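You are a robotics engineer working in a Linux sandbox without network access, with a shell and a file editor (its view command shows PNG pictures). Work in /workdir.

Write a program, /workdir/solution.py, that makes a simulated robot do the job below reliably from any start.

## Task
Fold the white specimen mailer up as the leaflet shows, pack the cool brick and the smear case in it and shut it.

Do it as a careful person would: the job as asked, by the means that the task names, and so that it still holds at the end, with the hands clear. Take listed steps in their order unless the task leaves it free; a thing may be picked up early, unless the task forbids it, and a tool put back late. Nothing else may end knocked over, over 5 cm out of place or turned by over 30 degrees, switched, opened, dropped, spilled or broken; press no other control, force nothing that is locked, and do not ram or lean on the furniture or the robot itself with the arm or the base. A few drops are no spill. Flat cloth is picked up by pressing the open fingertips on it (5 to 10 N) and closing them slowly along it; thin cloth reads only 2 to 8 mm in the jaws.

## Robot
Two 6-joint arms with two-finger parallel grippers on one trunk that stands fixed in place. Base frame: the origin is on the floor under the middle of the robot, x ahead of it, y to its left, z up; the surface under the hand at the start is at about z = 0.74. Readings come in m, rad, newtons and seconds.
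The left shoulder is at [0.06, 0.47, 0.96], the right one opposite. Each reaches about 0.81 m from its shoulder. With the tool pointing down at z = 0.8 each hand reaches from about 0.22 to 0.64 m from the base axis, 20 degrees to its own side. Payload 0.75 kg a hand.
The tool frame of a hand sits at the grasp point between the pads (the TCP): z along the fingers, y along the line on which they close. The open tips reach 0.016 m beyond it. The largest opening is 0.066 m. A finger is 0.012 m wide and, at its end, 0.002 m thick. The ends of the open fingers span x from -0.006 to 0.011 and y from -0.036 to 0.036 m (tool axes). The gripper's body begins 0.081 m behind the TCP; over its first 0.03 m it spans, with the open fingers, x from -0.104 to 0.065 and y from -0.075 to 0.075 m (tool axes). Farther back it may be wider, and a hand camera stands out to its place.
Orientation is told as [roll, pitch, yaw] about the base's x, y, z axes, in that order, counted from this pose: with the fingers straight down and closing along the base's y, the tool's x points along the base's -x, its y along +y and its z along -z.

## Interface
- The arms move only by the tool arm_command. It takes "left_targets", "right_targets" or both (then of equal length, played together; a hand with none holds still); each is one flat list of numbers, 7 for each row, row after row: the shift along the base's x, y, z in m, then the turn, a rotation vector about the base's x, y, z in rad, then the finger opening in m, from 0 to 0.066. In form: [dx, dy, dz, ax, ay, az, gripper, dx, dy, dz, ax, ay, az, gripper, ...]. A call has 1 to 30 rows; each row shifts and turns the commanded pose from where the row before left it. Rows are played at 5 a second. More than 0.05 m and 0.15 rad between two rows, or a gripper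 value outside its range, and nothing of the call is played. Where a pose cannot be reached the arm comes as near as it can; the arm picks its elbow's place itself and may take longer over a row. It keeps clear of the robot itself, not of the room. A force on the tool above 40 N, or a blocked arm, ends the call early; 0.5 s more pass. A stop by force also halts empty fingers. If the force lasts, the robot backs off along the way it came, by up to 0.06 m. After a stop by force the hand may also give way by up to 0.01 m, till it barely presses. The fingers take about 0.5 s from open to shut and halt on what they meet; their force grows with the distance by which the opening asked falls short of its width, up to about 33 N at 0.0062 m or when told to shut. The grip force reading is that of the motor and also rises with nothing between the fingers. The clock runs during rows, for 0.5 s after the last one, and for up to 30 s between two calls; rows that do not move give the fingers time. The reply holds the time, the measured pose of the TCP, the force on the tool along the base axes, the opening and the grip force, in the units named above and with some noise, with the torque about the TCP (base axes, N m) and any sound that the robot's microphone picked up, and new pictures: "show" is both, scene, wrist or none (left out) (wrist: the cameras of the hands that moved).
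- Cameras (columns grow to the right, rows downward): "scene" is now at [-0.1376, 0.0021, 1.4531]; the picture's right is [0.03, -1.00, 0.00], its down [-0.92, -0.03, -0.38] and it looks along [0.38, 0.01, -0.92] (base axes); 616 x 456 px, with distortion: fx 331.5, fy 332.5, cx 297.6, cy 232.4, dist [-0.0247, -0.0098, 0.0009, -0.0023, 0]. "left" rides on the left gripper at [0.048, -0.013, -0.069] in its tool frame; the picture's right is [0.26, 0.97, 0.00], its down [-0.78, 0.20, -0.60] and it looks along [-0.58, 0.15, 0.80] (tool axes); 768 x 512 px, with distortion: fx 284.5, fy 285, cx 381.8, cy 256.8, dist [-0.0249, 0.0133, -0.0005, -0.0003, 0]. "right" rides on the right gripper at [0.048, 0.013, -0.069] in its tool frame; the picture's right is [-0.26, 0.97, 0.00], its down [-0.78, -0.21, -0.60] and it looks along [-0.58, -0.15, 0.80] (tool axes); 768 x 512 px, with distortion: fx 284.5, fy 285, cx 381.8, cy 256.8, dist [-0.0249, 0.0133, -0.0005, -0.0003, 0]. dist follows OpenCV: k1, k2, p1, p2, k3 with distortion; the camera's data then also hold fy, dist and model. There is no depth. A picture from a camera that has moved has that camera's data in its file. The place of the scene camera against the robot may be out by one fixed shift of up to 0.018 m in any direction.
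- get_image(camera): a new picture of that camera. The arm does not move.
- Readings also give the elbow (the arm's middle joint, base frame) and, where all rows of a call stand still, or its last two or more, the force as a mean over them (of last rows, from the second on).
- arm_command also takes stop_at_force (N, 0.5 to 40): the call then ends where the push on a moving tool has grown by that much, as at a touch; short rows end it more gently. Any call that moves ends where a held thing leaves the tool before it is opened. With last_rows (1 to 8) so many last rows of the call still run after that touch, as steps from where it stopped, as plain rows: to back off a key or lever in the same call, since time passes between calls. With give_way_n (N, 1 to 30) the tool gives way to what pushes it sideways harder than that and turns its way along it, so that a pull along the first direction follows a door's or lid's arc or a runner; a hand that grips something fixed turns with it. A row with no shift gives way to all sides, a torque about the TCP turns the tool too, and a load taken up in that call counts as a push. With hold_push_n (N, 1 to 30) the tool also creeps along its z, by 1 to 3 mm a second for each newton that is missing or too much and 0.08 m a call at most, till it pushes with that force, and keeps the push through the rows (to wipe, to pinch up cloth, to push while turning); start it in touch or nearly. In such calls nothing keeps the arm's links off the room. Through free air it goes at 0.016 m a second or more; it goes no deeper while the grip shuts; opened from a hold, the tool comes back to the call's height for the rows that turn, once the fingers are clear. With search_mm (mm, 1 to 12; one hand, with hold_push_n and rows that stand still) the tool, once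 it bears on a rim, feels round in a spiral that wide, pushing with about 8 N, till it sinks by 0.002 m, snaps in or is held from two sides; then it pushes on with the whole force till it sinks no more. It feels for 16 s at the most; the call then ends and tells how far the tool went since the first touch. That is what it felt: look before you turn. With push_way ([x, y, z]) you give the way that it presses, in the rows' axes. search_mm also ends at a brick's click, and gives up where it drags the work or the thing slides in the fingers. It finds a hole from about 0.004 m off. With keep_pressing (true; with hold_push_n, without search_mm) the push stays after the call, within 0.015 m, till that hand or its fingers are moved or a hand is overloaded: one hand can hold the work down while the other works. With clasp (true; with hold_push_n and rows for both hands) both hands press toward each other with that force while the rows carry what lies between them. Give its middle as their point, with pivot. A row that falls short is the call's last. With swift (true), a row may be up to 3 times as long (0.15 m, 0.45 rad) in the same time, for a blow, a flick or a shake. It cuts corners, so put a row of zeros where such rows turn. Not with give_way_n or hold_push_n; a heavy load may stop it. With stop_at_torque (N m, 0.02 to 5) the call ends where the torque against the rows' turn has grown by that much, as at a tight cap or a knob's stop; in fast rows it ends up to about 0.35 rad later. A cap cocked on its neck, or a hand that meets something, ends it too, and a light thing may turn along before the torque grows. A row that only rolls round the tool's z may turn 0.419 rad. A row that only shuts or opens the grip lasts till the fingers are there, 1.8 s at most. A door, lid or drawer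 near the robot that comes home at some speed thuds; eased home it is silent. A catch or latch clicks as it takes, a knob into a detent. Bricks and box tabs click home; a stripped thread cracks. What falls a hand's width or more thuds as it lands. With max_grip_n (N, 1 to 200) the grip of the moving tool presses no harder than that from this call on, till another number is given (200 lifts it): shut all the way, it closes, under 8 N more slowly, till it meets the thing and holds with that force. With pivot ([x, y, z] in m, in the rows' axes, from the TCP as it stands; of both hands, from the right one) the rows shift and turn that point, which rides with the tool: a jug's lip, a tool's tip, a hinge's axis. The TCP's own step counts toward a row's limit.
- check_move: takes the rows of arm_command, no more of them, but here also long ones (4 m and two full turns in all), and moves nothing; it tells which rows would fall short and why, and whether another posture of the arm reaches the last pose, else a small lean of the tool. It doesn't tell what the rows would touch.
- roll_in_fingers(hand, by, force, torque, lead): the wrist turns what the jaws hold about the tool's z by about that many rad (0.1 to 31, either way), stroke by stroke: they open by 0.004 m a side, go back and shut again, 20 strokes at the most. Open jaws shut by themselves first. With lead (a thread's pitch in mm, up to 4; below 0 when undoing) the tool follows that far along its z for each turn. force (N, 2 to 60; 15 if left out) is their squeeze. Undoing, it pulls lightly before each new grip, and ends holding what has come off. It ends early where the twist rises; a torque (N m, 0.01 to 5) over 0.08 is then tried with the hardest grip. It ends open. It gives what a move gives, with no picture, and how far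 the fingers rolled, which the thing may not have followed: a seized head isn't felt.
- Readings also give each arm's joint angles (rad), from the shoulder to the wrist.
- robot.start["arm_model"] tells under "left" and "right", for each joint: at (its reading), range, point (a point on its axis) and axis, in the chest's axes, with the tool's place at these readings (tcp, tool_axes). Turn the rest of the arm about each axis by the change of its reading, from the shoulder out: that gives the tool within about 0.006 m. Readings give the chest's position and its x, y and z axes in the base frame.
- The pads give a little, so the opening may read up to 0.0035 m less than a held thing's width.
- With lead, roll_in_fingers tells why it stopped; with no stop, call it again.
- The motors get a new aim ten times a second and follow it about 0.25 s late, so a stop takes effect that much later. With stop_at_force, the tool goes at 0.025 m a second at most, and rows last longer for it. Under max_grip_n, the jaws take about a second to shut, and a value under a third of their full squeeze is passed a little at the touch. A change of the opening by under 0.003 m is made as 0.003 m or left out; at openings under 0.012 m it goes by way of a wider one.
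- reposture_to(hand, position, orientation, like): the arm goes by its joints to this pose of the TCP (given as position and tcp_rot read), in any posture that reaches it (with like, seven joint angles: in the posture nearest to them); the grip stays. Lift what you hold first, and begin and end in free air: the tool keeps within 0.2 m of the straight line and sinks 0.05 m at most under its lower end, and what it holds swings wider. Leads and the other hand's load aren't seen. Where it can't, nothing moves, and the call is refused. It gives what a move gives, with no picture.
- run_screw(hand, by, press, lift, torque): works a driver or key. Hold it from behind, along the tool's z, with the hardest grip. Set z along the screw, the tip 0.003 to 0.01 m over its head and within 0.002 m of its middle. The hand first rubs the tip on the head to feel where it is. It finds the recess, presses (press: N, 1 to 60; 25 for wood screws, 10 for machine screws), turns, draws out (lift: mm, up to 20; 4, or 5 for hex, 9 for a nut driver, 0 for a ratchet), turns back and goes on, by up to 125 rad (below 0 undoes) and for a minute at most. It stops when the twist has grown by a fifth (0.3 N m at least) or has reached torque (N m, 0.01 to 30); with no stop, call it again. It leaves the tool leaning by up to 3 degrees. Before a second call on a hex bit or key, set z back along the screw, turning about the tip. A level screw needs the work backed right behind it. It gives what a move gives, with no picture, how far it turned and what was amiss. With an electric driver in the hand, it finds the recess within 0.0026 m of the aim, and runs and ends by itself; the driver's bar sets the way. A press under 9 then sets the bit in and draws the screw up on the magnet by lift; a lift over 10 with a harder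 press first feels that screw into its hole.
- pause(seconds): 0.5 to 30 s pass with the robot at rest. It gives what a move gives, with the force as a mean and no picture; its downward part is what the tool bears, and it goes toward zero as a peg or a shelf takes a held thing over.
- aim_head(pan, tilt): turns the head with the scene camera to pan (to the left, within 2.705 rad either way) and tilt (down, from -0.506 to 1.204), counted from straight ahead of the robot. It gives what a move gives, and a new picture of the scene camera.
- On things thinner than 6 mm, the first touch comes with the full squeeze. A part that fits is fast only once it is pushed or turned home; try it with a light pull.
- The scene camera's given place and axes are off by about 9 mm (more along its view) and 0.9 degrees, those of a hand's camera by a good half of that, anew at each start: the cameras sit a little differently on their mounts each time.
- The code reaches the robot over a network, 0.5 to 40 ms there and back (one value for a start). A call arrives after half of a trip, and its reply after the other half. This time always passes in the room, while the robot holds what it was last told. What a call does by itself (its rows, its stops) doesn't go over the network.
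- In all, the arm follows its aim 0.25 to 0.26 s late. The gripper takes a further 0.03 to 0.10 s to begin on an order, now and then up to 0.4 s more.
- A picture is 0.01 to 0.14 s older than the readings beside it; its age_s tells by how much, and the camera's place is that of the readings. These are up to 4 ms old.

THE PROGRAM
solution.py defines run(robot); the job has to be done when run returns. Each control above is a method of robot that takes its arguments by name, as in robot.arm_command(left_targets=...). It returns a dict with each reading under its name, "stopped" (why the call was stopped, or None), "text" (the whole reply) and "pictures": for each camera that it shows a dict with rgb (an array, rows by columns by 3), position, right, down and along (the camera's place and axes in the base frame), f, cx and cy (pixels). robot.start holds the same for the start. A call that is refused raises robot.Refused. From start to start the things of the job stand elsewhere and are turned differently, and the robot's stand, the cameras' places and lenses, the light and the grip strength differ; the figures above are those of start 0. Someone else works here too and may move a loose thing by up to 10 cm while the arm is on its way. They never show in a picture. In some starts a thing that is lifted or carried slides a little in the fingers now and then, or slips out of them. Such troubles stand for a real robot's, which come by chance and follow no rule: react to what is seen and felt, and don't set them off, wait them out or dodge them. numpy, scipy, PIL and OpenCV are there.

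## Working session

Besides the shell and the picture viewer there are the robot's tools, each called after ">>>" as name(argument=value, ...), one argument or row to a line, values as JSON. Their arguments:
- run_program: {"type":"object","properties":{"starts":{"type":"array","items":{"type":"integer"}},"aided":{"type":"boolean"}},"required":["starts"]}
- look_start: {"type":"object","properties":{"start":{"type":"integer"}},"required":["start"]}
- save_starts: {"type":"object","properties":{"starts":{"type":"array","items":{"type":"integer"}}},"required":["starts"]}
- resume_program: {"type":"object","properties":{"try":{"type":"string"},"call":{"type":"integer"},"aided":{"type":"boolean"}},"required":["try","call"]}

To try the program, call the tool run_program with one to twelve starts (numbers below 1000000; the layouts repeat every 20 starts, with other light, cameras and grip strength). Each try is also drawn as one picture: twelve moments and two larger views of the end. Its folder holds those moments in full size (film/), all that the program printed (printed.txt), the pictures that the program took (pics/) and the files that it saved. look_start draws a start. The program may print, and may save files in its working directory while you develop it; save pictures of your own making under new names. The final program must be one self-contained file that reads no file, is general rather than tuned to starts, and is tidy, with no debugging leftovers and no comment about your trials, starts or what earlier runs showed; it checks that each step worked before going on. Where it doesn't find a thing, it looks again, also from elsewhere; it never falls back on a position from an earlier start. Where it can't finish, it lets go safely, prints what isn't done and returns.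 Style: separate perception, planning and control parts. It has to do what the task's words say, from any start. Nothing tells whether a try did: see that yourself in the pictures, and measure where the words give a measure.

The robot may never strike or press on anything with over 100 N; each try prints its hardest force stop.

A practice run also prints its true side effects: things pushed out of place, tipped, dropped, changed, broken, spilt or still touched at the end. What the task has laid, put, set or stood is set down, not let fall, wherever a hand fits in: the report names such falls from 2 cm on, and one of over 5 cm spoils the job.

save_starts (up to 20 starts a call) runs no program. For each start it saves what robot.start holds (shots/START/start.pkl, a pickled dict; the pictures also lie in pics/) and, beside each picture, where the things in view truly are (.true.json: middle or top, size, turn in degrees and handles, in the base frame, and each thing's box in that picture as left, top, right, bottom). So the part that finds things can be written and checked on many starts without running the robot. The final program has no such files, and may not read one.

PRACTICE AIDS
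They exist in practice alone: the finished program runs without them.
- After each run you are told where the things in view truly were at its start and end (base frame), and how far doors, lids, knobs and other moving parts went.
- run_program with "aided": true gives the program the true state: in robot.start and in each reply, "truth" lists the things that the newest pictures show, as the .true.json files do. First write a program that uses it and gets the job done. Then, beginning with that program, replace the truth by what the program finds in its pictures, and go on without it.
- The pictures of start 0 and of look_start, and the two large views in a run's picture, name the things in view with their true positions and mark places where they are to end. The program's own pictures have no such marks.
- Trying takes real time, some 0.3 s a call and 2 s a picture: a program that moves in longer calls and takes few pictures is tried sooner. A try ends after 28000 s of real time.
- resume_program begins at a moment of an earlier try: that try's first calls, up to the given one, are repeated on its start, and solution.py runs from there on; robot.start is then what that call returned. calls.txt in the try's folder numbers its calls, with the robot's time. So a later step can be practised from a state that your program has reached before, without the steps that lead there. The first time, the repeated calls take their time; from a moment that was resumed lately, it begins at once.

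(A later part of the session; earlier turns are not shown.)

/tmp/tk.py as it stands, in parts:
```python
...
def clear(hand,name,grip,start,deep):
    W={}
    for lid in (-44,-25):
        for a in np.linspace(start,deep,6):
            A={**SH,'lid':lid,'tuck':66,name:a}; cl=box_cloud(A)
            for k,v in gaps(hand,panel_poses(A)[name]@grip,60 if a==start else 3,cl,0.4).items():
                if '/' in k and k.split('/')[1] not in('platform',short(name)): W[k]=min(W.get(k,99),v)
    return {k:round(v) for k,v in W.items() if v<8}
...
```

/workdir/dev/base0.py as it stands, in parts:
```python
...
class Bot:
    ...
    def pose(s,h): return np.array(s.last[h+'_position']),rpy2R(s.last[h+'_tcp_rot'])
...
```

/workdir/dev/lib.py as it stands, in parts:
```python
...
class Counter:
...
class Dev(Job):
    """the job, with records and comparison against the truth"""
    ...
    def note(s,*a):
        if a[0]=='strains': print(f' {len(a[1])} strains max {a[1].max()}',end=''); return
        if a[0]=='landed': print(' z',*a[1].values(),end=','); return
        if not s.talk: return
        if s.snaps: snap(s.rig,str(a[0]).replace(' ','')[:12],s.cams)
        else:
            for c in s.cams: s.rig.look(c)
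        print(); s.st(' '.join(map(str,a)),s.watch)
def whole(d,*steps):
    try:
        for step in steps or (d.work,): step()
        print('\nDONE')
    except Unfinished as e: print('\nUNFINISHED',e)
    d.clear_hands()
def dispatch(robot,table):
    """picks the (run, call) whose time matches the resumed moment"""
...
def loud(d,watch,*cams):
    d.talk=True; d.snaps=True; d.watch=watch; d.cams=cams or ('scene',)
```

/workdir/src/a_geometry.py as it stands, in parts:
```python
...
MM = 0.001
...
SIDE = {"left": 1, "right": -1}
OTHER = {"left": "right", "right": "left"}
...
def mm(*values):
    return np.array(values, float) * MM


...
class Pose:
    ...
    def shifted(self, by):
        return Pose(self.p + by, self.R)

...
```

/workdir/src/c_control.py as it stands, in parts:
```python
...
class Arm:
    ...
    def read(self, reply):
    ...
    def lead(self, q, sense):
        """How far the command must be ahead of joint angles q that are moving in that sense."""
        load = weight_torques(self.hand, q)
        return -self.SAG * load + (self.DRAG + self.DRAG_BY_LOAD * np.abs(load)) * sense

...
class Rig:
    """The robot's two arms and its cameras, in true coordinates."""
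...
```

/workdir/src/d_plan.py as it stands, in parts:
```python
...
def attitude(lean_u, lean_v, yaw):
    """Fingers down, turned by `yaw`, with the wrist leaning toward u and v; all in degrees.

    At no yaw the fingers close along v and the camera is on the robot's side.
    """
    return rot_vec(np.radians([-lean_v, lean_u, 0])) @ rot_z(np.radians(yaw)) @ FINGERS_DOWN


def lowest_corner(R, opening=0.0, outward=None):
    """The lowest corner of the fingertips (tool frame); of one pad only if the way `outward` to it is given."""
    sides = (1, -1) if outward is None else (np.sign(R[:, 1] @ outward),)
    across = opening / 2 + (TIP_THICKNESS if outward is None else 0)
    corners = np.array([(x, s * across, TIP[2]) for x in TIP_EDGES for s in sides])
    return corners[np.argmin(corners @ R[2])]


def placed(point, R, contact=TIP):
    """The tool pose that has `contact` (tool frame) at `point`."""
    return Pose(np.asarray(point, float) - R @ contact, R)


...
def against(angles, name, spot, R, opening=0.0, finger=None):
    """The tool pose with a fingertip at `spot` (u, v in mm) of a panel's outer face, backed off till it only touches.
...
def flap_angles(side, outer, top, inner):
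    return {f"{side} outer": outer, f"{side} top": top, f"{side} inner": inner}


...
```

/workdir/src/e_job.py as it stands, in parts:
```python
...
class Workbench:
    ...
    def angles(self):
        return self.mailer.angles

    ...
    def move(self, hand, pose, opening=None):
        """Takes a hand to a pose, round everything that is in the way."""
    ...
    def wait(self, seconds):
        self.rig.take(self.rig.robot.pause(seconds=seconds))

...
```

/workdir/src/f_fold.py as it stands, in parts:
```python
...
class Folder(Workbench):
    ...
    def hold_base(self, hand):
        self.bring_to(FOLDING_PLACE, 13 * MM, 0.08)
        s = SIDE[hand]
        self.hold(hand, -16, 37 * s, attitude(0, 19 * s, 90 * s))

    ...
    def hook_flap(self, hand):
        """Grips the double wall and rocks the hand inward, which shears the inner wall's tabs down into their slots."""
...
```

View /tmp/a.png

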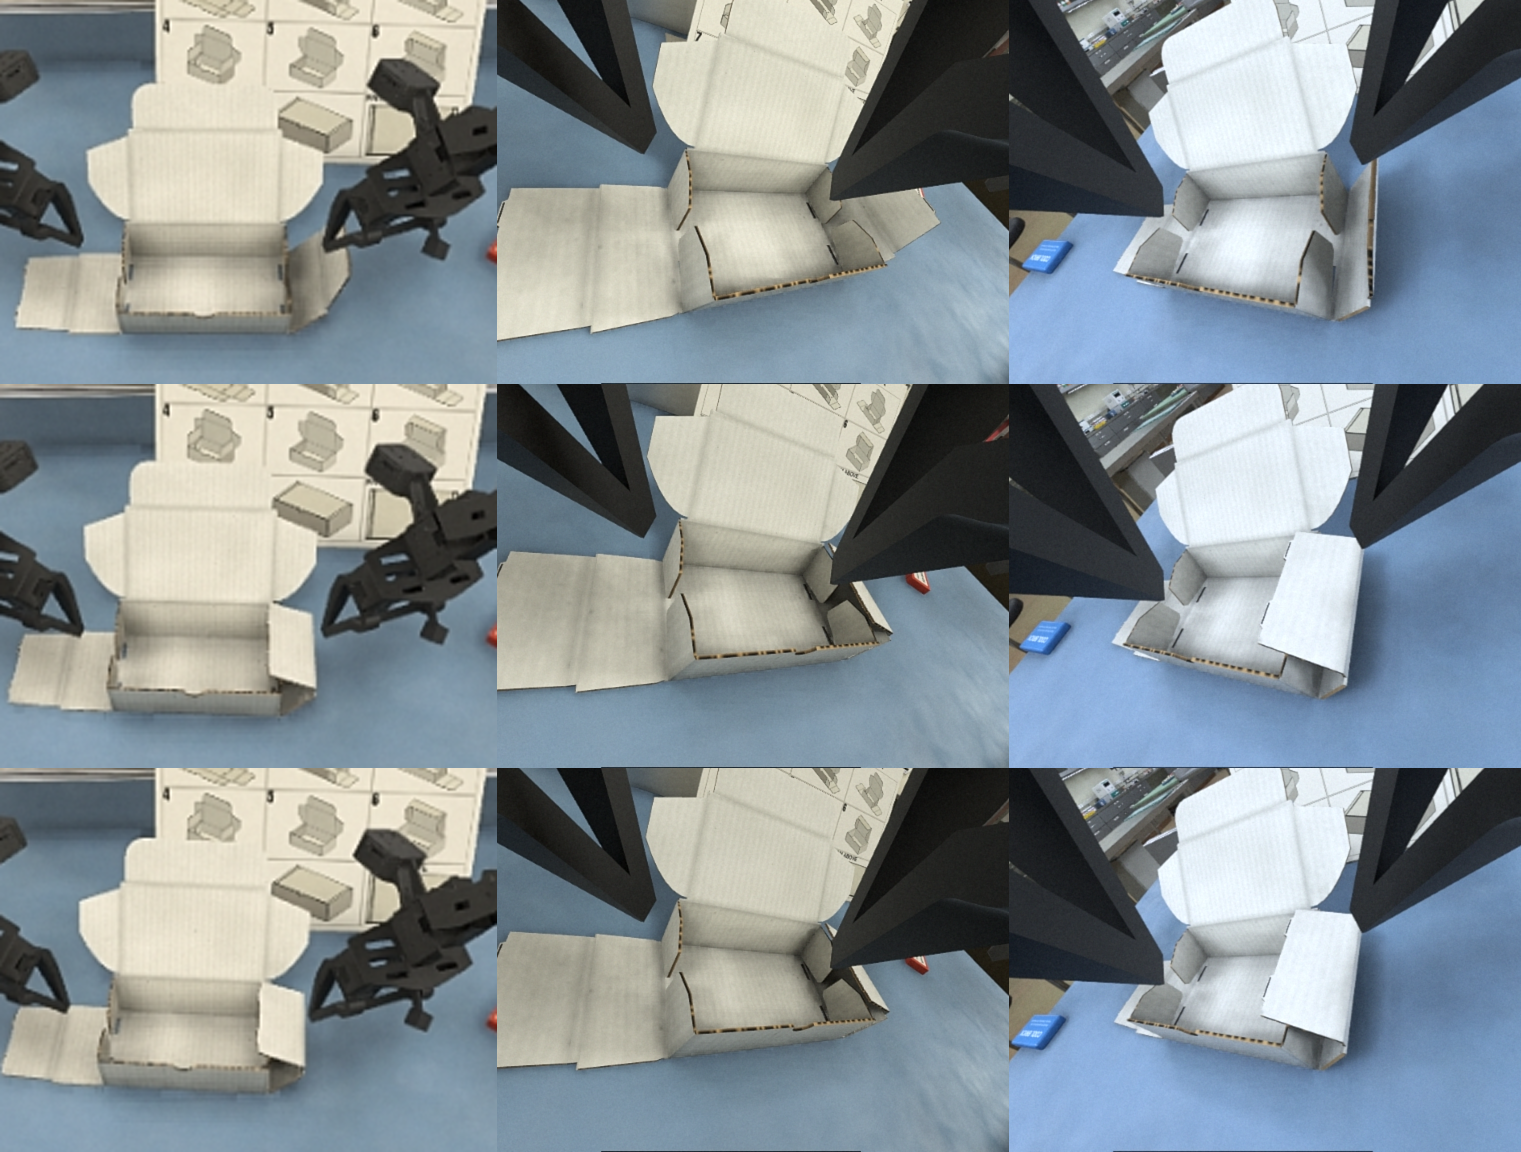

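```bash
cd /workdir && cat > solution.py <<'E'
exec(open('/workdir/dev/lib.py').read())
def run(robot):
    d=Dev(Rig(Counter(robot)))
    def side():
        ach=d.achieve
        def a(aim,*x,**k):
            if 'latch' in aim: loud(d,'right','scene','left'); k['tries']=2
            return ach(aim,*x,**k)
        d.achieve=a; d.side('right')
    whole(d,d.prepare,d.walls,d.ears,side)
E
sed -n '/def wall_grip/,/^def /p' src/d_plan.py; cat dev/log.py
```

```text
def wall_grip(hand, height, rock=0):
    """A hand's pose astride its side wall, with the fingertips at that height (mm), rocked inward by so many degrees."""
    s = SIDE[hand]
    middle = mm(-5, 95 * s, (60 + height) / 2)
    return Pose(middle, rot_x(np.radians(s * rock))) @ placed(mm(0, 0, (height - 60) / 2), attitude(-18, 0, 0))


def flap_angles(side, outer, top, inner):
"""python3 dev/log.py RUN a b [a b ...]: tips in the believed box frame, errors, forces, widths"""
import os,sys; RUN='/workdir/runs/'+sys.argv[1].replace('runs/',''); os.chdir('/tmp')
exec(open('/workdir/dev/lib.py').read())
L=pickle.load(open(RUN+'/log.pkl','rb')); S=pickle.load(open(RUN+'/states.pkl','rb')); R=np.array(sys.argv[2:],int).reshape(-1,2)
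f=lambda v,n=0:','.join(f'{x:.{n}f}' for x in v)
for e in L:
    if any(a<=e['n']<=b for a,b in R):
        d=_rich(S[min(k for k in S if k>=e['n'])]); B=d['notes']['B']; cal=Calibration(); cal.values=padcal(d['cal']); out=[]
        for h in HANDS:
            T=forward(h,cal.true_joints(h,e[h]['q'])); G=forward(h,cal.true_joints(h,d['arms'][h]['goal'])); t=B.inverse()@T@TIP*1000; err=t-B.inverse()@G@TIP*1000
            out.append(f"{h[0].upper() if h in e['moved'] else h[0]} {f(t)}"+(f" e{f(err,1)}" if abs(err).max()>0.5 else '')+f" F{f(e[h]['F'])}"+(f" w{e[h]['w']*1000:.1f}" if 'w' in e[h] and h in e['moved'] else '')+' |')
        print(e['n'],*out,'' if e['ok'] is True or e['ok'] is None else 'STOP')
```

>>> run_program(
  starts=[127,112],
  aided=true,
)

```text
start 127: the program ran to its end; ended at 1125 s after 460 calls; force stops 0; side effects: none; picture: runs/089_start127/film.png
truly, at the start (base frame, m): white specimen mailer middle [0.318, -0.129, 0.741], turned -88.0 degrees; cool brick middle [0.271, 0.16, 0.748], turned 122.0 degrees; white specimen mailer inside top [0.322, -0.129, 0.743], turned -88.0 degrees; smear case middle [0.465, -0.397, 0.748], turned 137.0 degrees; white specimen mailer left outer wall middle [0.314, -0.002, 0.741], turned to -0.0 degrees (shut 90.0, open 0.0); white specimen mailer left wall top middle [0.313, 0.03, 0.741], turned to 0.0 degrees (shut 90.0, open 0.0); white specimen mailer left front ear middle [0.23, -0.012, 0.741], turned to -0.0 degrees (shut 90.0, open 0.0); white specimen mailer left inner wall middle [0.312, 0.062, 0.741], turned to 0.0 degrees (shut 90.0, open 0.0); white specimen mailer left back ear middle [0.398, -0.007, 0.741], turned to 0.0 degrees (shut 90.0, open 0.0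); white specimen mailer front wall middle [0.232, -0.132, 0.741], turned to 0.0 degrees (shut 90.0, open 0.0); white specimen mailer back wall middle [0.403, -0.127, 0.741], turned to -0.0 degrees (shut 90.0, open 0.0); white specimen mailer left lid wing middle [0.485, -0.016, 0.741], turned to 0.0 degrees (shut 90.0, open 0.0); white specimen mailer lid middle [0.487, -0.124, 0.741], turned to -0.0 degrees (shut 90.0, open 0.0); white specimen mailer right front ear middle [0.237, -0.252, 0.741], turned to -0.0 degrees (shut 90.0, open 0.0); white specimen mailer right outer wall middle [0.321, -0.257, 0.741], turned to -0.0 degrees (shut 90.0, open 0.0); white specimen mailer right inner wall middle [0.323, -0.321, 0.741], turned to 0.0 degrees (shut 90.0, open 0.0)
truly, at the end (base frame, m): white specimen mailer middle [0.412, 0.013, 0.741], turned -95.0 degrees; cool brick middle [0.366, 0.437, 0.748], turned 90.0 degrees; white specimen mailer inside top [0.416, 0.012, 0.743], turned -95.0 degrees; smear case middle [0.465, -0.397, 0.748], turned 137.0 degrees; white specimen mailer left inner wall middle [0.429, 0.204, 0.742], turned to 0.1 degrees (shut 90.0, open 0.0); white specimen mailer left wall top middle [0.426, 0.172, 0.742], turned to -0.2 degrees (shut 90.0, open 0.0); white specimen mailer right wall top middle [0.4, -0.121, 0.791], turned to 37.6 degrees (shut 90.0, open 0.0); white specimen mailer left front ear middle [0.385, 0.111, 0.772], turned to 87.8 degrees (shut 90.0, open 0.0); white specimen mailer right inner wall middle [0.402, -0.094, 0.803], turned to 71.6 degrees (shut 90.0, open 0.0); white specimen mailer left outer wall middle [0.423, 0.14, 0.742], turned to 0.4 degrees (shut 90.0, open 0.0); white specimen mailer left lid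 wing middle [0.522, 0.112, 0.841], turned to -0.1 degrees (shut 90.0, open 0.0); white specimen mailer right lid wing middle [0.503, -0.104, 0.842], turned to 1.2 degrees (shut 90.0, open 0.0); white specimen mailer right outer wall middle [0.401, -0.103, 0.764], turned to 51.8 degrees (shut 90.0, open 0.0); white specimen mailer left back ear middle [0.456, 0.104, 0.772], turned to 90.9 degrees (shut 90.0, open 0.0); white specimen mailer right front ear middle [0.368, -0.079, 0.772], turned to 88.8 degrees (shut 90.0, open 0.0); white specimen mailer right back ear middle [0.439, -0.087, 0.772], turned to 85.8 degrees (shut 90.0, open 0.0)
truly, parts that move: white specimen mailer left outer wall turns from 90 (shut) to 0 (open) degrees: -0 at the start, -5 to 1.9 on the way, 0.4 at the end; white specimen mailer left wall top turns from 90 (shut) to 0 (open) degrees: 0 at the start, -0.4 to 1.4 on the way, -0.2 at the end; white specimen mailer left front ear turns from 90 (shut) to 0 (open) degrees: -0 at the start, -25.9 to 149.5 on the way, 87.8 at the end; white specimen mailer left inner wall turns from 90 (shut) to 0 (open) degrees: 0 at the start, 0 to 2.4 on the way, 0.1 at the end; white specimen mailer left back ear turns from 90 (shut) to 0 (open) degrees: 0 at the start, -52.6 to 153.8 on the way, 90.9 at the end; white specimen mailer front wall turns from 90 (shut) to 0 (open) degrees: 0 at the start, 0 to 147.7 on the way, 82.8 at the end; white specimen mailer back wall turns from 90 (shut) to 0 (open) degrees: -0 at the start, -0 to 87.1 on the way, 81.8 at the end; white specimen mailer left lid wing turns from 90 (shut) to 0 (open) degrees: 0 at the start, -0.1 to 0 on the way, -0.1 at the end
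ck=36 lid=3;
@190 fold back wall up: z -0.4, #217 396 5 -6° front=34 back=83 lid=-24;
@217 fold front wall up: z -0.5 -0.3, #229 404 3 -1°; z -0.5, #248 406 3 -0° front=87 back=84 lid=-29 LFE=-11 LBE=-26 RFE=-11 RBE=-26;
@248 fold left ears in: z 0.1, #270 406 3 -0° front=80 back=78 lid=-30 LFE=87 LBE=91;
@270 fold right ears in: z -0.3, #292 406 2 -0° front=80 back=77 lid=-29 RFE=89 RBE=89;
@292 stand walls upright: z -0.3, #312 407 1 -1° front=87 back=86 lid=-28;
@312 lift right flap: z -0.3, z 0.4, #330 406 1 0° RO=-2 RI=13 c0.84;
@330 raise right wall: z -0.5, #348 404 2 1° RO=46(true 49) RI=15 c0.81;
@348 latch right wall: z -0.3,
#358 level [ -9.3 -76.6  63.4] F[-3. -5.  3.] w56.0 back=85.7 front=79.7 LBE=91.6 LFE=88.6 RBE=91.0 RFE=91.2 RI=42.3 RO=90.5 RT=43.6 RW=1.4 n12 [407, -3, 741] -89.0 
 <360 rslip>
#363 down [ -6.8 -93.5  13.7] F[ 3.  4. -3.] w13.4 front=81.7 RBE=89.5 RFE=89.7 RI=108.4 RO=89.7 RT=66.6 n12 [409, -2, 741] -89.0 

#367 gripped [ -6.7 -95.2  33.4] F[-1. -1.  0.] w8.1 RI=116.8 RT=63.0 n12 [409, -2, 741] -89.0 

#373 rocked [ -6.  -98.7  31.4] F[-2. -4.  9.] w16.8 lid=-29.8 RI=115.0 RO=90.4 RT=64.8 n12 [410, -2, 741] -89.0 

#380 rocked [  -3.1 -100.2   32.7] F[-1. -5. 14.] w16.5 back=84.4 RI=113.9 RT=66.0 n13 [414, -4, 741] -89.0 

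#387 rocked [ -4.8 -99.1  31.9] F[-1. -5. 13.] w16.5 front=82.4 lid=-30.8 RI=111.5 RT=68.4 n13 [415, -2, 741] -89.0 

#394 rocked [ -6.7 -99.7  31. ] F[-4. -7. 15.] w17.1 back=83.7 RI=115.5 RT=64.3 n13 [413, -3, 741] -89.0 
 #403 411 10 -0° front=83 back=81 lid=-33 RO=51 RI=60;
@403 latch right wall AGAIN: z -0.2,
#411 astride [  -6.  -123.9   56.3] F[-2. -3.  2.] w54.0 back=81.3 RBE=86.1 RFE=87.3 RI=70.9 RO=51.9 RT=37.7 n12 [414, 5, 741] -91.0 

#414 upright [ -6.7 -73.9  59.4] F[-3. -6.  2.] w54.3 lid=-31.6 RFE=90.1 RO=90.4 n13 [414, 5, 741] -91.0 

#418 down [ -6.5 -92.9  15.5] F[3. 3. 0.] w13.2 back=82.5 RI=115.0 RT=59.8 n12 [414, 6, 741] -91.0 

#422 gripped [ -5.6 -94.6  33.7] F[ 1.  3. -1.] w8.1 RI=120.1 n12 [414, 6, 742] -91.0 

#428 rocked [ -5.2 -99.   31.7] F[-1. -6. 12.] w16.8 RI=115.2 RT=64.6 n12 [415, 6, 741] -91.0 

#435 rocked [  -4.2 -100.4   32.1] F[-4. -7. 15.] w16.5 RBE=90.0 RI=112.0 RT=67.9 n13 [418, 4, 741] -91.0 

#442 rocked [ -5.8 -98.7  30.9] F[-2. -5. 15.] w17.1 RI=113.2 RT=66.7 n13 [417, 6, 741] -91.0 

#449 rocked [ -5.7 -99.9  31.1] F[-2. -7. 14.] w17.1  n13 [419, 5, 741] -91.0 
 #458 409 18 -5° front=83 back=81 lid=-32 RO=51 RI=53;
UNFINISHED latch the right wall

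start 112: the program ran to its end; ended at 895 s after 369 calls; force stops 0; side effects: none; picture: runs/089_start112/film.png
truly, at the start (base frame, m): white specimen mailer middle [0.336, 0.004, 0.741], turned -88.0 degrees; cool brick middle [0.305, 0.377, 0.748], turned -115.0 degrees; white specimen mailer inside top [0.34, 0.004, 0.743], turned -88.0 degrees; smear case middle [0.434, -0.285, 0.748], turned 118.0 degrees; white specimen mailer right outer wall middle [0.341, -0.123, 0.741], turned to -0.0 degrees (shut 90.0, open 0.0); white specimen mailer right wall top middle [0.342, -0.156, 0.741], turned to 0.0 degrees (shut 90.0, open 0.0); white specimen mailer right inner wall middle [0.344, -0.188, 0.741], turned to 0.0 degrees (shut 90.0, open 0.0); white specimen mailer right front ear middle [0.257, -0.119, 0.741], turned to -0.0 degrees (shut 90.0, open 0.0); white specimen mailer right back ear middle [0.425, -0.112, 0.741], turned to 0.0 degrees (shut 90.0, open 0.0); white specimen mailer left inner wall middle [0.328, 0.195, 0.741], turned to 0.0 degrees (shut 90.0, open 0.0); white specimen mailer left wall top middle [0.329, 0.164, 0.741], turned to 0.0 degrees (shut 90.0, open 0.0); white specimen mailer front wall middle [0.251, 0.0, 0.741], turned to 0.0 degrees (shut 90.0, open 0.0); white specimen mailer left outer wall middle [0.331, 0.131, 0.741], turned to -0.0 degrees (shut 90.0, open 0.0); white specimen mailer back wall middle [0.421, 0.007, 0.741], turned to -0.0 degrees (shut 90.0, open 0.0); white specimen mailer left back ear middle [0.415, 0.127, 0.741], turned to 0.0 degrees (shut 90.0, open 0.0); white specimen mailer right lid wing middle [0.511, -0.097, 0.741], turned to 0.0 degrees (shut 90.0, open 0.0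)
truly, at the end (base frame, m): white specimen mailer middle [0.405, 0.007, 0.741], turned -88.0 degrees; cool brick middle [0.305, 0.377, 0.748], turned -115.0 degrees; white specimen mailer inside top [0.409, 0.008, 0.743], turned -88.0 degrees; smear case middle [0.359, -0.443, 0.748], turned 90.0 degrees; white specimen mailer left inner wall middle [0.399, 0.199, 0.743], turned to 0.3 degrees (shut 90.0, open 0.0); white specimen mailer left wall top middle [0.4, 0.167, 0.742], turned to -0.3 degrees (shut 90.0, open 0.0); white specimen mailer left lid wing middle [0.489, 0.118, 0.847], turned to -0.0 degrees (shut 90.0, open 0.0); white specimen mailer left front ear middle [0.37, 0.101, 0.77], turned to 90.5 degrees (shut 90.0, open 0.0); white specimen mailer left outer wall middle [0.401, 0.135, 0.742], turned to 0.7 degrees (shut 90.0, open 0.0); white specimen mailer right wall top middle [0.408, -0.088, 0.799], turned to 92.9 degrees (shut 90.0, open 0.0); white specimen mailer right lid wing middle [0.496, -0.098, 0.847], turned to 1.4 degrees (shut 90.0, open 0.0); white specimen mailer right front ear middle [0.375, -0.089, 0.77], turned to 89.5 degrees (shut 90.0, open 0.0); white specimen mailer left back ear middle [0.435, 0.103, 0.77], turned to 91.7 degrees (shut 90.0, open 0.0); white specimen mailer right outer wall middle [0.408, -0.091, 0.771], turned to 89.5 degrees (shut 90.0, open 0.0); white specimen mailer right inner wall middle [0.408, -0.084, 0.771], turned to 86.4 degrees (shut 90.0, open 0.0); white specimen mailer right back ear middle [0.441, -0.087, 0.77], turned to 89.5 degrees (shut 90.0, open 0.0)
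truly, parts that move: white specimen mailer right outer wall turns from 90 (shut) to 0 (open) degrees: -0 at the start, -0 to 90.5 on the way, 89.5 at the end; white specimen mailer right wall top turns from 90 (shut) to 0 (open) degrees: 0 at the start, 0 to 94.2 on the way, 92.9 at the end; white specimen mailer right inner wall turns from 90 (shut) to 0 (open) degrees: 0 at the start, -0.1 to 110.4 on the way, 86.4 at the end; white specimen mailer right front ear turns from 90 (shut) to 0 (open) degrees: -0 at the start, -25.9 to 152.4 on the way, 89.5 at the end; white specimen mailer right back ear turns from 90 (shut) to 0 (open) degrees: 0 at the start, -53.5 to 151.8 on the way, 89.5 at the end; white specimen mailer left inner wall turns from 90 (shut) to 0 (open) degrees: 0 at the start, 0 to 1.2 on the way, 0.3 at the end; white specimen mailer left wall top turns from 90 (shut) to 0 (open) degrees: 0 at the start, -0.4 to 0.6 on the way, -0.3 at the end; white specimen mailer front wall turns from 90 (shut) to 0 (open) degrees: 0 at the start, 0 to 147.6 on the way, 88 at the end

@0 find mailer: 15 strains max 0.7
@51 find cool brick:
@52 find smear case:
@53 set smear case aside: #55 5mm 3°; z -0.1, #66 3mm 0°;
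@66 crease back wall: z -0.4 -0.0, #78 314 20 -13°; z 0.0, #84 314 20 -13° back=-0 lid=0; z 0.6, #95 312 22 -14° back=5 lid=-2; z 0.5, #106 311 22 -14° back=16 lid=-0; #123 312 22 -13° back=38 lid=2;
@123 crease front wall: z -0.3 -0.1, #135 403 4 -2°; z -0.2, #157 404 4 -1° front=33 back=37 lid=3;
@157 fold back wall up: z -0.2, #184 398 2 -4° front=31 back=85 lid=-27;
@184 fold front wall up: z -0.2 -0.0, #196 405 2 -0°; z -0.3, #215 407 1 0° front=87 back=85 lid=-29 LFE=-11 LBE=-25 RFE=-11 RBE=-24;
@215 fold left ears in: z 0.2, #237 407 2 0° front=79 back=78 lid=-29 LFE=88 LBE=91 c0.82;
@237 fold right ears in: z -0.2, #259 407 1 -0° front=80 back=78 lid=-29 RFE=90 RBE=90;
@259 stand walls upright: z -0.4, #279 408 1 0° front=88 back=86 lid=-27;
@279 lift right flap: z -0.1, z 0.4, #297 406 1 1° RO=-2 RI=12 c0.79;
@297 raise right wall: z -0.1, #315 406 1 1° RO=49 RI=14 c0.77;
@315 latch right wall: z -0.3,
#325 level [ -7.2 -75.1  65. ] F[-2. -5.  3.] w55.4 back=85.9 front=82.2 LBE=91.8 LFE=90.6 RBE=90.5 RFE=90.4 RI=14.5 RO=90.5 RT=66.5 RW=1.4 n12 [404, 1, 741] -89.0 

#329 down [ -6.4 -89.3  18.7] F[-0.  2.  1.] w19.2 front=85.6 RBE=89.5 RFE=89.5 RI=84.1 RO=89.4 RT=82.1 n12 [405, 2, 741] -89.0 

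#333 gripped [ -2.9 -94.7  35.6] F[ 1.  2. -2.] w8.4 RI=110.4 RO=90.2 RT=69.6 n12 [404, 2, 742] -89.0 
 <337 click, click>
#339 rocked [ -3.3 -97.   33.5] F[ 2. -0. 12.] w16.4 front=83.6 lid=-29.1 RI=99.6 RT=80.8 n12 [403, 3, 741] -89.0 
 #346 407 7 2° front=87 back=89 lid=-30 RO=89 RI=103;
@346 latch right wall AGAIN: z -2.9,
#353 pressed [ -0.7 -79.8  59.9] F[ 1. -1. 20.] w0.0 back=87.9 front=88.0 RI=86.3 RT=94.2 n12 [405, 8, 741] -88.0 

#356 pressed [ -0.6 -79.8  59.9] F[ 0.  0. 27.] w0.0  n12 [405, 8, 741] -88.0 

#359 pressed [ -0.5 -79.8  59.8] F[-0. -1. 33.] w0.0  n12 [405, 8, 741] -88.0 

#361 pressed [ -0.5 -79.8  59.8] F[-0. -1. 33.] w0.0  n12 [405, 8, 741] -88.0 
 #367 407 7 2° front=88 back=89 lid=-30 RO=89 RI=103;
DONE
```

```bash
cd /workdir && cat > dev/x_roll.py <<'E'
def level(d,hand):
    s,inner=SIDE[hand],f'{hand} inner'; inward=np.array([0,-s,0.0])
    def touch(*row):
        R=attitude(-18,s*row[3],0); return against(flap_angles(hand,*row[:3]),inner,(-12,s*208),R,0.056,inward)
    path=[touch(*row) for row in ((35,18,3,15),(60,24,8,15),(88,25,9,15),(90,38,15,15),(90,55,15,15),(90,70,15,15))]
    d.hold_base(OTHER[hand]); d.rig.sounds.clear()
    d.move(hand,d.mailer.pose@path[0].shifted(mm(0,0,25)),0.056); d.lead(hand,path[:1],8,free=True); d.lead(hand,path[1:],6)
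def astride(hand,v,z,outside,lean=0):
    s=SIDE[hand]; inward=np.array([0,-s,0.0])
    R,opening=attitude(-18,s*lean,0),(outside-v)*MM/np.cos(np.radians(lean))
    return placed(mm(-12,s*v,z),R,lowest_corner(R,opening,inward)),opening
def steps(d,hand,knots):
    for row in knots:
        if np.isscalar(row): d.wait(row); d.note('waited',row); continue
        p,o=astride(hand,*row[:4]); d.lead(hand,[p],2,[(0,0,-row[4])],[o]); d.note(*row)
E
cat > solution.py <<'E'
exec(open('/workdir/dev/lib.py').read()); exec(open('/workdir/dev/x_roll.py').read())
def x(d):
    loud(d,'right','scene','left'); level(d,'right'); d.note('level')
    steps(d,'right',[(48,63,100.6,15,1),(79,62,101,22,5),(79,57,101,20,9),6,(79,52,101,15,12),6,(78,45,101,10,10),(78,38,101,5,7),(77,22,101,0,4),(76,14,101,0,2),(87,12,100,0,0)])
    d.angles.update(flap_angles('right',90,81,99)); d.hook_flap('right')
def run(robot):
    dispatch(robot,{('089_start127',348):x})
E
```

```text
(no output)
```

>>> resume_program(
  try="089_start127",
  call=348,
  aided=true,
)

```text
start 127: the program ran to its end; ended at 1003 s after 79 calls; force stops 0; side effects: none; picture: runs/090_start127/film.png
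truly, at the start (base frame, m): white specimen mailer middle [0.318, -0.129, 0.741], turned -88.0 degrees; cool brick middle [0.271, 0.16, 0.748], turned 122.0 degrees; white specimen mailer inside top [0.322, -0.129, 0.743], turned -88.0 degrees; smear case middle [0.465, -0.397, 0.748], turned 137.0 degrees; white specimen mailer left outer wall middle [0.314, -0.002, 0.741], turned to -0.0 degrees (shut 90.0, open 0.0); white specimen mailer left wall top middle [0.313, 0.03, 0.741], turned to 0.0 degrees (shut 90.0, open 0.0); white specimen mailer left front ear middle [0.23, -0.012, 0.741], turned to -0.0 degrees (shut 90.0, open 0.0); white specimen mailer left inner wall middle [0.312, 0.062, 0.741], turned to 0.0 degrees (shut 90.0, open 0.0); white specimen mailer left back ear middle [0.398, -0.007, 0.741], turned to 0.0 degrees (shut 90.0, open 0.0); white specimen mailer front wall middle [0.232, -0.132, 0.741], turned to 0.0 degrees (shut 90.0, open 0.0); white specimen mailer back wall middle [0.403, -0.127, 0.741], turned to -0.0 degrees (shut 90.0, open 0.0); white specimen mailer left lid wing middle [0.485, -0.016, 0.741], turned to 0.0 degrees (shut 90.0, open 0.0); white specimen mailer lid middle [0.487, -0.124, 0.741], turned to -0.0 degrees (shut 90.0, open 0.0); white specimen mailer right front ear middle [0.237, -0.252, 0.741], turned to -0.0 degrees (shut 90.0, open 0.0); white specimen mailer right outer wall middle [0.321, -0.257, 0.741], turned to -0.0 degrees (shut 90.0, open 0.0); white specimen mailer right inner wall middle [0.323, -0.321, 0.741], turned to 0.0 degrees (shut 90.0, open 0.0)
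truly, at the end (base frame, m): white specimen mailer middle [0.406, 0.006, 0.741], turned -94.0 degrees; cool brick middle [0.366, 0.437, 0.748], turned 90.0 degrees; white specimen mailer inside top [0.41, 0.006, 0.743], turned -94.0 degrees; smear case middle [0.465, -0.397, 0.748], turned 137.0 degrees; white specimen mailer right inner wall middle [0.399, -0.1, 0.802], turned to 70.9 degrees (shut 90.0, open 0.0); white specimen mailer right wall top middle [0.398, -0.128, 0.791], turned to 40.7 degrees (shut 90.0, open 0.0); white specimen mailer right back ear middle [0.435, -0.093, 0.772], turned to 86.1 degrees (shut 90.0, open 0.0); white specimen mailer right outer wall middle [0.399, -0.11, 0.764], turned to 51.9 degrees (shut 90.0, open 0.0); white specimen mailer right front ear middle [0.365, -0.088, 0.772], turned to 87.0 degrees (shut 90.0, open 0.0); white specimen mailer right lid wing middle [0.498, -0.109, 0.843], turned to 1.3 degrees (shut 90.0, open 0.0); white specimen mailer back wall middle [0.466, 0.002, 0.77], turned to 82.4 degrees (shut 90.0, open 0.0); white specimen mailer front wall middle [0.346, 0.01, 0.77], turned to 82.6 degrees (shut 90.0, open 0.0); white specimen mailer lid middle [0.504, -0.001, 0.842], turned to -30.8 degrees (shut 90.0, open 0.0); white specimen mailer left front ear middle [0.377, 0.104, 0.772], turned to 88.2 degrees (shut 90.0, open 0.0); white specimen mailer tuck flap middle [0.554, -0.004, 0.905], turned to -0.4 degrees (shut 90.0, open 0.0); white specimen mailer left lid wing middle [0.512, 0.107, 0.843], turned to -0.1 degrees (shut 90.0, open 0.0)
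truly, parts that move: white specimen mailer left outer wall turns from 90 (shut) to 0 (open) degrees: -0 at the start, -5 to 1.9 on the way, 0.2 at the end; white specimen mailer left wall top turns from 90 (shut) to 0 (open) degrees: 0 at the start, -0.4 to 1.4 on the way, -0.2 at the end; white specimen mailer left front ear turns from 90 (shut) to 0 (open) degrees: -0 at the start, -25.9 to 149.5 on the way, 88.2 at the end; white specimen mailer left inner wall turns from 90 (shut) to 0 (open) degrees: 0 at the start, 0 to 2.4 on the way, 0.3 at the end; white specimen mailer left back ear turns from 90 (shut) to 0 (open) degrees: 0 at the start, -52.6 to 153.8 on the way, 91.2 at the end; white specimen mailer front wall turns from 90 (shut) to 0 (open) degrees: 0 at the start, 0 to 147.7 on the way, 82.6 at the end; white specimen mailer back wall turns from 90 (shut) to 0 (open) degrees: -0 at the start, -0 to 87.1 on the way, 82.4 at the end; white specimen mailer left lid wing turns from 90 (shut) to 0 (open) degrees: 0 at the start, -0.1 to 0 on the way, -0.1 at the end
resumed ('089_start127', 348)
 z -0.4,
#358 level [ -9.9 -76.   64. ] F[-2. -3.  3.] w56.0 back=85.7 front=79.7 LBE=91.6 LFE=88.6 RBE=90.9 RFE=91.1 RI=42.9 RO=90.5 RT=42.1 RW=1.4 n12 [407, -3, 741] -89.0 

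#361 48 63 100.6 15 1 [ -9.  -73.7  57.2] F[-4. -4.  2.] w56.0 RFE=92.0 RT=49.4 n12 [407, -3, 741] -89.0 

#364 79 62 101 22 5 [ -8.2 -92.1  57.5] F[4. 4. 1.] w24.9 RFE=90.6 RI=48.6 RO=86.3 RT=59.1 n12 [407, -3, 741] -89.0 

#367 79 57 101 20 9 [ -9.9 -92.3  48.4] F[1. 0. 4.] w22.4 front=80.4 RFE=88.8 RI=67.8 RO=87.2 RT=68.1 n12 [407, -3, 741] -89.0 

#370 waited 6 [-10.8 -92.3  47.4] F[ 1. -0.  4.] w22.4 RT=70.2 n12 [407, -3, 741] -89.0 

#373 79 52 101 15 12 [-17.3 -93.9  38.1] F[-1.  0.  3.] w22.4 RI=87.8 RO=88.6 n12 [407, -3, 741] -89.0 

#376 waited 6 [-17.7 -94.6  36.7] F[-1. -1.  3.] w22.4 front=81.3 RI=90.0 n12 [407, -3, 741] -89.0 

#379 78 45 101 10 10 [-18.  -92.5  31.9] F[-2. -2.  2.] w22.1 RBE=90.2 RI=91.2 RT=69.3 n12 [407, -3, 741] -89.0 

#382 78 38 101 5 7 [-16.1 -90.2  29.7] F[-2. -2.  2.] w22.1  n12 [407, -3, 741] -89.0 

#385 77 22 101 0 4 [-11.3 -89.9  18.4] F[-3. -5.  3.] w22.4 RI=96.1 RT=68.0 n12 [407, -3, 741] -89.0 

#388 76 14 101 0 2 [ -9.4 -88.8  13.2] F[-3. -4.  3.] w23.5 RFE=91.9 RI=97.2 RO=90.2 RT=67.0 n12 [407, -3, 741] -89.0 

#391 87 12 100 0 0 [ -6.7 -94.5  12.1] F[ 4.  4. -4.] w11.2 RFE=90.0 RI=108.9 RT=68.8 n12 [408, -3, 741] -89.0 

#395 gripped [ -7.6 -95.3  30.4] F[-1.  1.  0.] w8.1 front=82.1 RI=115.9 RT=63.9 n12 [409, -2, 741] -89.0 

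#401 rocked [ -7.9 -98.9  28.8] F[-2. -5.  8.] w17.4 lid=-29.9 RI=114.1 RT=65.7 n12 [410, -2, 742] -89.0 

#408 rocked [ -4.8 -99.5  32.3] F[-4. -6. 13.] w16.8 back=84.7 RI=111.0 RT=69.0 n13 [413, -3, 741] -89.0 

#415 rocked [ -5.3 -98.   31.9] F[-1. -3. 12.] w16.5 RI=108.8 RT=71.3 n13 [414, -1, 741] -89.0 

#422 rocked [ -6.1 -99.3  31.5] F[-5. -8. 15.] w17.1 RI=112.1 RT=67.8 n13 [414, -3, 741] -89.0
```

```bash
cd /workdir && cat > solution.py <<'E'
exec(open('/workdir/dev/lib.py').read()); exec(open('/workdir/dev/x_roll.py').read())
def x(d):
    loud(d,'right','scene','left'); level(d,'right'); d.note('level')
    steps(d,'right',[(48,63,100.6,15,1),(66,63,101,35,2),(80,58,101,56,5),(80,53,101,56,12),(80,53,101,56,18),6,(79,44,101,35,8),(79,32,101,22,4),(77,18,101,10,2),(76,14,101,0,2),(87,12,100,0,0),2,(88,12,99,0,0)])
    d.angles.update(flap_angles('right',90,81,99)); d.hook_flap('right')
def run(robot):
    dispatch(robot,{('089_start127',348):x})
E
```

```text
(no output)
```

>>> resume_program(
  try="089_start127",
  call=348,
  aided=true,
)

```text
start 127: the program ran to its end; ended at 969 s after 63 calls; force stops 0; side effects: none; picture: runs/091_start127/film.png
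truly, at the start (base frame, m): white specimen mailer middle [0.318, -0.129, 0.741], turned -88.0 degrees; cool brick middle [0.271, 0.16, 0.748], turned 122.0 degrees; white specimen mailer inside top [0.322, -0.129, 0.743], turned -88.0 degrees; smear case middle [0.465, -0.397, 0.748], turned 137.0 degrees; white specimen mailer left outer wall middle [0.314, -0.002, 0.741], turned to -0.0 degrees (shut 90.0, open 0.0); white specimen mailer left wall top middle [0.313, 0.03, 0.741], turned to 0.0 degrees (shut 90.0, open 0.0); white specimen mailer left front ear middle [0.23, -0.012, 0.741], turned to -0.0 degrees (shut 90.0, open 0.0); white specimen mailer left inner wall middle [0.312, 0.062, 0.741], turned to 0.0 degrees (shut 90.0, open 0.0); white specimen mailer left back ear middle [0.398, -0.007, 0.741], turned to 0.0 degrees (shut 90.0, open 0.0); white specimen mailer front wall middle [0.232, -0.132, 0.741], turned to 0.0 degrees (shut 90.0, open 0.0); white specimen mailer back wall middle [0.403, -0.127, 0.741], turned to -0.0 degrees (shut 90.0, open 0.0); white specimen mailer left lid wing middle [0.485, -0.016, 0.741], turned to 0.0 degrees (shut 90.0, open 0.0); white specimen mailer lid middle [0.487, -0.124, 0.741], turned to -0.0 degrees (shut 90.0, open 0.0); white specimen mailer right front ear middle [0.237, -0.252, 0.741], turned to -0.0 degrees (shut 90.0, open 0.0); white specimen mailer right outer wall middle [0.321, -0.257, 0.741], turned to -0.0 degrees (shut 90.0, open 0.0); white specimen mailer right inner wall middle [0.323, -0.321, 0.741], turned to 0.0 degrees (shut 90.0, open 0.0)
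truly, at the end (base frame, m): white specimen mailer middle [0.411, 0.001, 0.741], turned -88.0 degrees; cool brick middle [0.366, 0.437, 0.748], turned 90.0 degrees; white specimen mailer inside top [0.415, 0.001, 0.743], turned -88.0 degrees; smear case middle [0.465, -0.397, 0.748], turned 137.0 degrees; white specimen mailer right wall top middle [0.414, -0.094, 0.8], turned to 77.7 degrees (shut 90.0, open 0.0); white specimen mailer right inner wall middle [0.414, -0.09, 0.772], turned to 101.4 degrees (shut 90.0, open 0.0); white specimen mailer right outer wall middle [0.414, -0.097, 0.771], turned to 89.6 degrees (shut 90.0, open 0.0); white specimen mailer right front ear middle [0.381, -0.095, 0.77], turned to 89.5 degrees (shut 90.0, open 0.0); white specimen mailer right back ear middle [0.447, -0.093, 0.77], turned to 89.5 degrees (shut 90.0, open 0.0); white specimen mailer right lid wing middle [0.503, -0.104, 0.847], turned to 1.4 degrees (shut 90.0, open 0.0); white specimen mailer front wall middle [0.353, -0.001, 0.77], turned to 87.5 degrees (shut 90.0, open 0.0); white specimen mailer back wall middle [0.469, 0.003, 0.771], turned to 87.4 degrees (shut 90.0, open 0.0); white specimen mailer lid middle [0.499, 0.004, 0.846], turned to -29.8 degrees (shut 90.0, open 0.0); white specimen mailer left front ear middle [0.375, 0.095, 0.77], turned to 88.6 degrees (shut 90.0, open 0.0); white specimen mailer left lid wing middle [0.497, 0.112, 0.847], turned to -0.1 degrees (shut 90.0, open 0.0); white specimen mailer tuck flap middle [0.543, 0.005, 0.913], turned to -0.4 degrees (shut 90.0, open 0.0)
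truly, parts that move: white specimen mailer left outer wall turns from 90 (shut) to 0 (open) degrees: -0 at the start, -0 to 0.1 on the way, 0.1 at the end; white specimen mailer left wall top turns from 90 (shut) to 0 (open) degrees: 0 at the start, -0.3 to 0 on the way, -0.3 at the end; white specimen mailer left front ear turns from 90 (shut) to 0 (open) degrees: -0 at the start, -0 to 88.6 on the way, 88.6 at the end; white specimen mailer left inner wall turns from 90 (shut) to 0 (open) degrees: 0 at the start, 0 to 0.3 on the way, 0.3 at the end; white specimen mailer left back ear turns from 90 (shut) to 0 (open) degrees: 0 at the start, 0 to 91.6 on the way, 91.5 at the end; white specimen mailer front wall turns from 90 (shut) to 0 (open) degrees: 0 at the start, 0 to 87.5 on the way, 87.5 at the end; white specimen mailer back wall turns from 90 (shut) to 0 (open) degrees: -0 at the start, -0 to 87.4 on the way, 87.4 at the end; white specimen mailer left lid wing turns from 90 (shut) to 0 (open) degrees: 0 at the start, -0.1 to 0 on the way, -0.1 at the end
resumed ('089_start127', 348)
 z -0.4,
#358 level [-10.4 -76.5  63.6] F[-3. -5.  2.] w56.0 back=85.7 front=79.7 LBE=91.6 LFE=88.6 RBE=91.0 RFE=91.1 RI=43.0 RO=90.5 RT=42.6 RW=1.4 n12 [407, -3, 741] -89.0 

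#361 48 63 100.6 15 1 [ -9.1 -74.2  57.5] F[-3. -4.  2.] w56.0 RFE=92.0 RT=49.3 n12 [407, -3, 741] -89.0 

#364 66 63 101 35 2 [ -7.  -82.6  52.8] F[ 0. -1.  3.] w42.8 RI=41.1 RT=52.0 n12 [407, -3, 741] -89.0 

#367 80 58 101 56 5 [ -7.3 -91.8  40.4] F[2. 3. 4.] w38.6 RFE=88.2 RI=69.2 RO=84.9 RT=56.3 n12 [407, -3, 741] -89.0 

#370 80 53 101 56 12 [ -7.3 -90.7  36.3] F[-1.  2. 14.] w40.0 front=80.6 RI=73.5 RO=86.4 RT=60.6 n12 [407, -3, 741] -89.0 

#373 80 53 101 56 18 [ -7.8 -91.   34.4] F[ 8. 11. 18.] w41.4 RI=71.9 RT=64.5 n12 [407, -3, 741] -89.0 

#376 waited 6 [ -7.9 -90.8  33.8] F[ 9. 11. 17.] w41.2 front=82.2 RI=66.2 RT=70.6 n12 [407, -3, 741] -90.0 

#379 79 44 101 35 8 [-11.2 -91.   34.1] F[1. 2. 0.] w28.0 RBE=90.3 RFE=89.1 RI=76.4 RO=87.8 RT=73.1 n12 [407, -3, 741] -90.0 

#382 79 32 101 22 4 [-12.1 -90.2  24.9] F[-3. -3.  2.] w24.9 RI=80.3 RO=88.5 RT=78.3 n12 [407, -3, 741] -90.0 

#385 77 18 101 10 2 [ -9.6 -89.4  16.7] F[-3. -4.  3.] w23.0 RI=83.8 RT=79.4 n12 [407, -3, 741] -90.0 

#388 76 14 101 0 2 [ -9.3 -89.4  14.6] F[-3. -5.  3.] w23.2 RI=84.7 n12 [407, -3, 741] -90.0 
 <389 rslip>
#392 87 12 100 0 0 [ -6.7 -94.   14.9] F[ 3.  5. -3.] w12.9 front=82.9 RBE=89.5 RI=107.2 RO=89.6 RT=68.6 n12 [408, -3, 741] -89.0 

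#395 waited 2 [ -6.7 -94.   14.9] F[ 3.  4. -2.] w12.9  n12 [408, -3, 741] -89.0 

#398 88 12 99 0 0 [ -6.2 -95.6  15.7] F[-0.  0. -5.] w8.4 RI=109.4 RT=70.7 n12 [408, -3, 741] -89.0 

#402 gripped [ -5.5 -95.4  35.9] F[-0.  1.  0.] w8.4  n12 [408, -3, 741] -89.0 
 <406 click, click>
#408 rocked [ -4.4 -98.2  33.8] F[-1. -5. 13.] w16.2 lid=-29.6 RFE=90.0 RI=100.9 RO=90.5 RT=79.5 n12 [409, -2, 741] -89.0
```

```bash
cd /workdir && sed -i 's/\[(0,0,-row\[4\])\]/[(0,-SIDE[hand]*(row[5] if len(row)>5 else 0),-row[4])]/' dev/x_roll.py && cat > solution.py <<'E'
exec(open('/workdir/dev/lib.py').read()); exec(open('/workdir/dev/x_roll.py').read())
def x(d):
    loud(d,'right','scene','left'); level(d,'right'); d.note('level')
    steps(d,'right',[(48,64,100.6,15,1,1),(66,64,100,38,2,2),(80,62,100,60,3,3),(80,56,100,60,10,3),(80,54,104,60,18,2),6,(80,54,101,56,12,1),(79,44,101,35,8,1),(79,32,101,22,4),(77,18,101,10,2),(76,14,101,0,2),(87,12,100,0,0),(88,12,99,0,0)])
    d.angles.update(flap_angles('right',90,81,99)); d.hook_flap('right')
def run(robot):
    dispatch(robot,{('089_start127',348):x})
E
```

```text
(no output)
```

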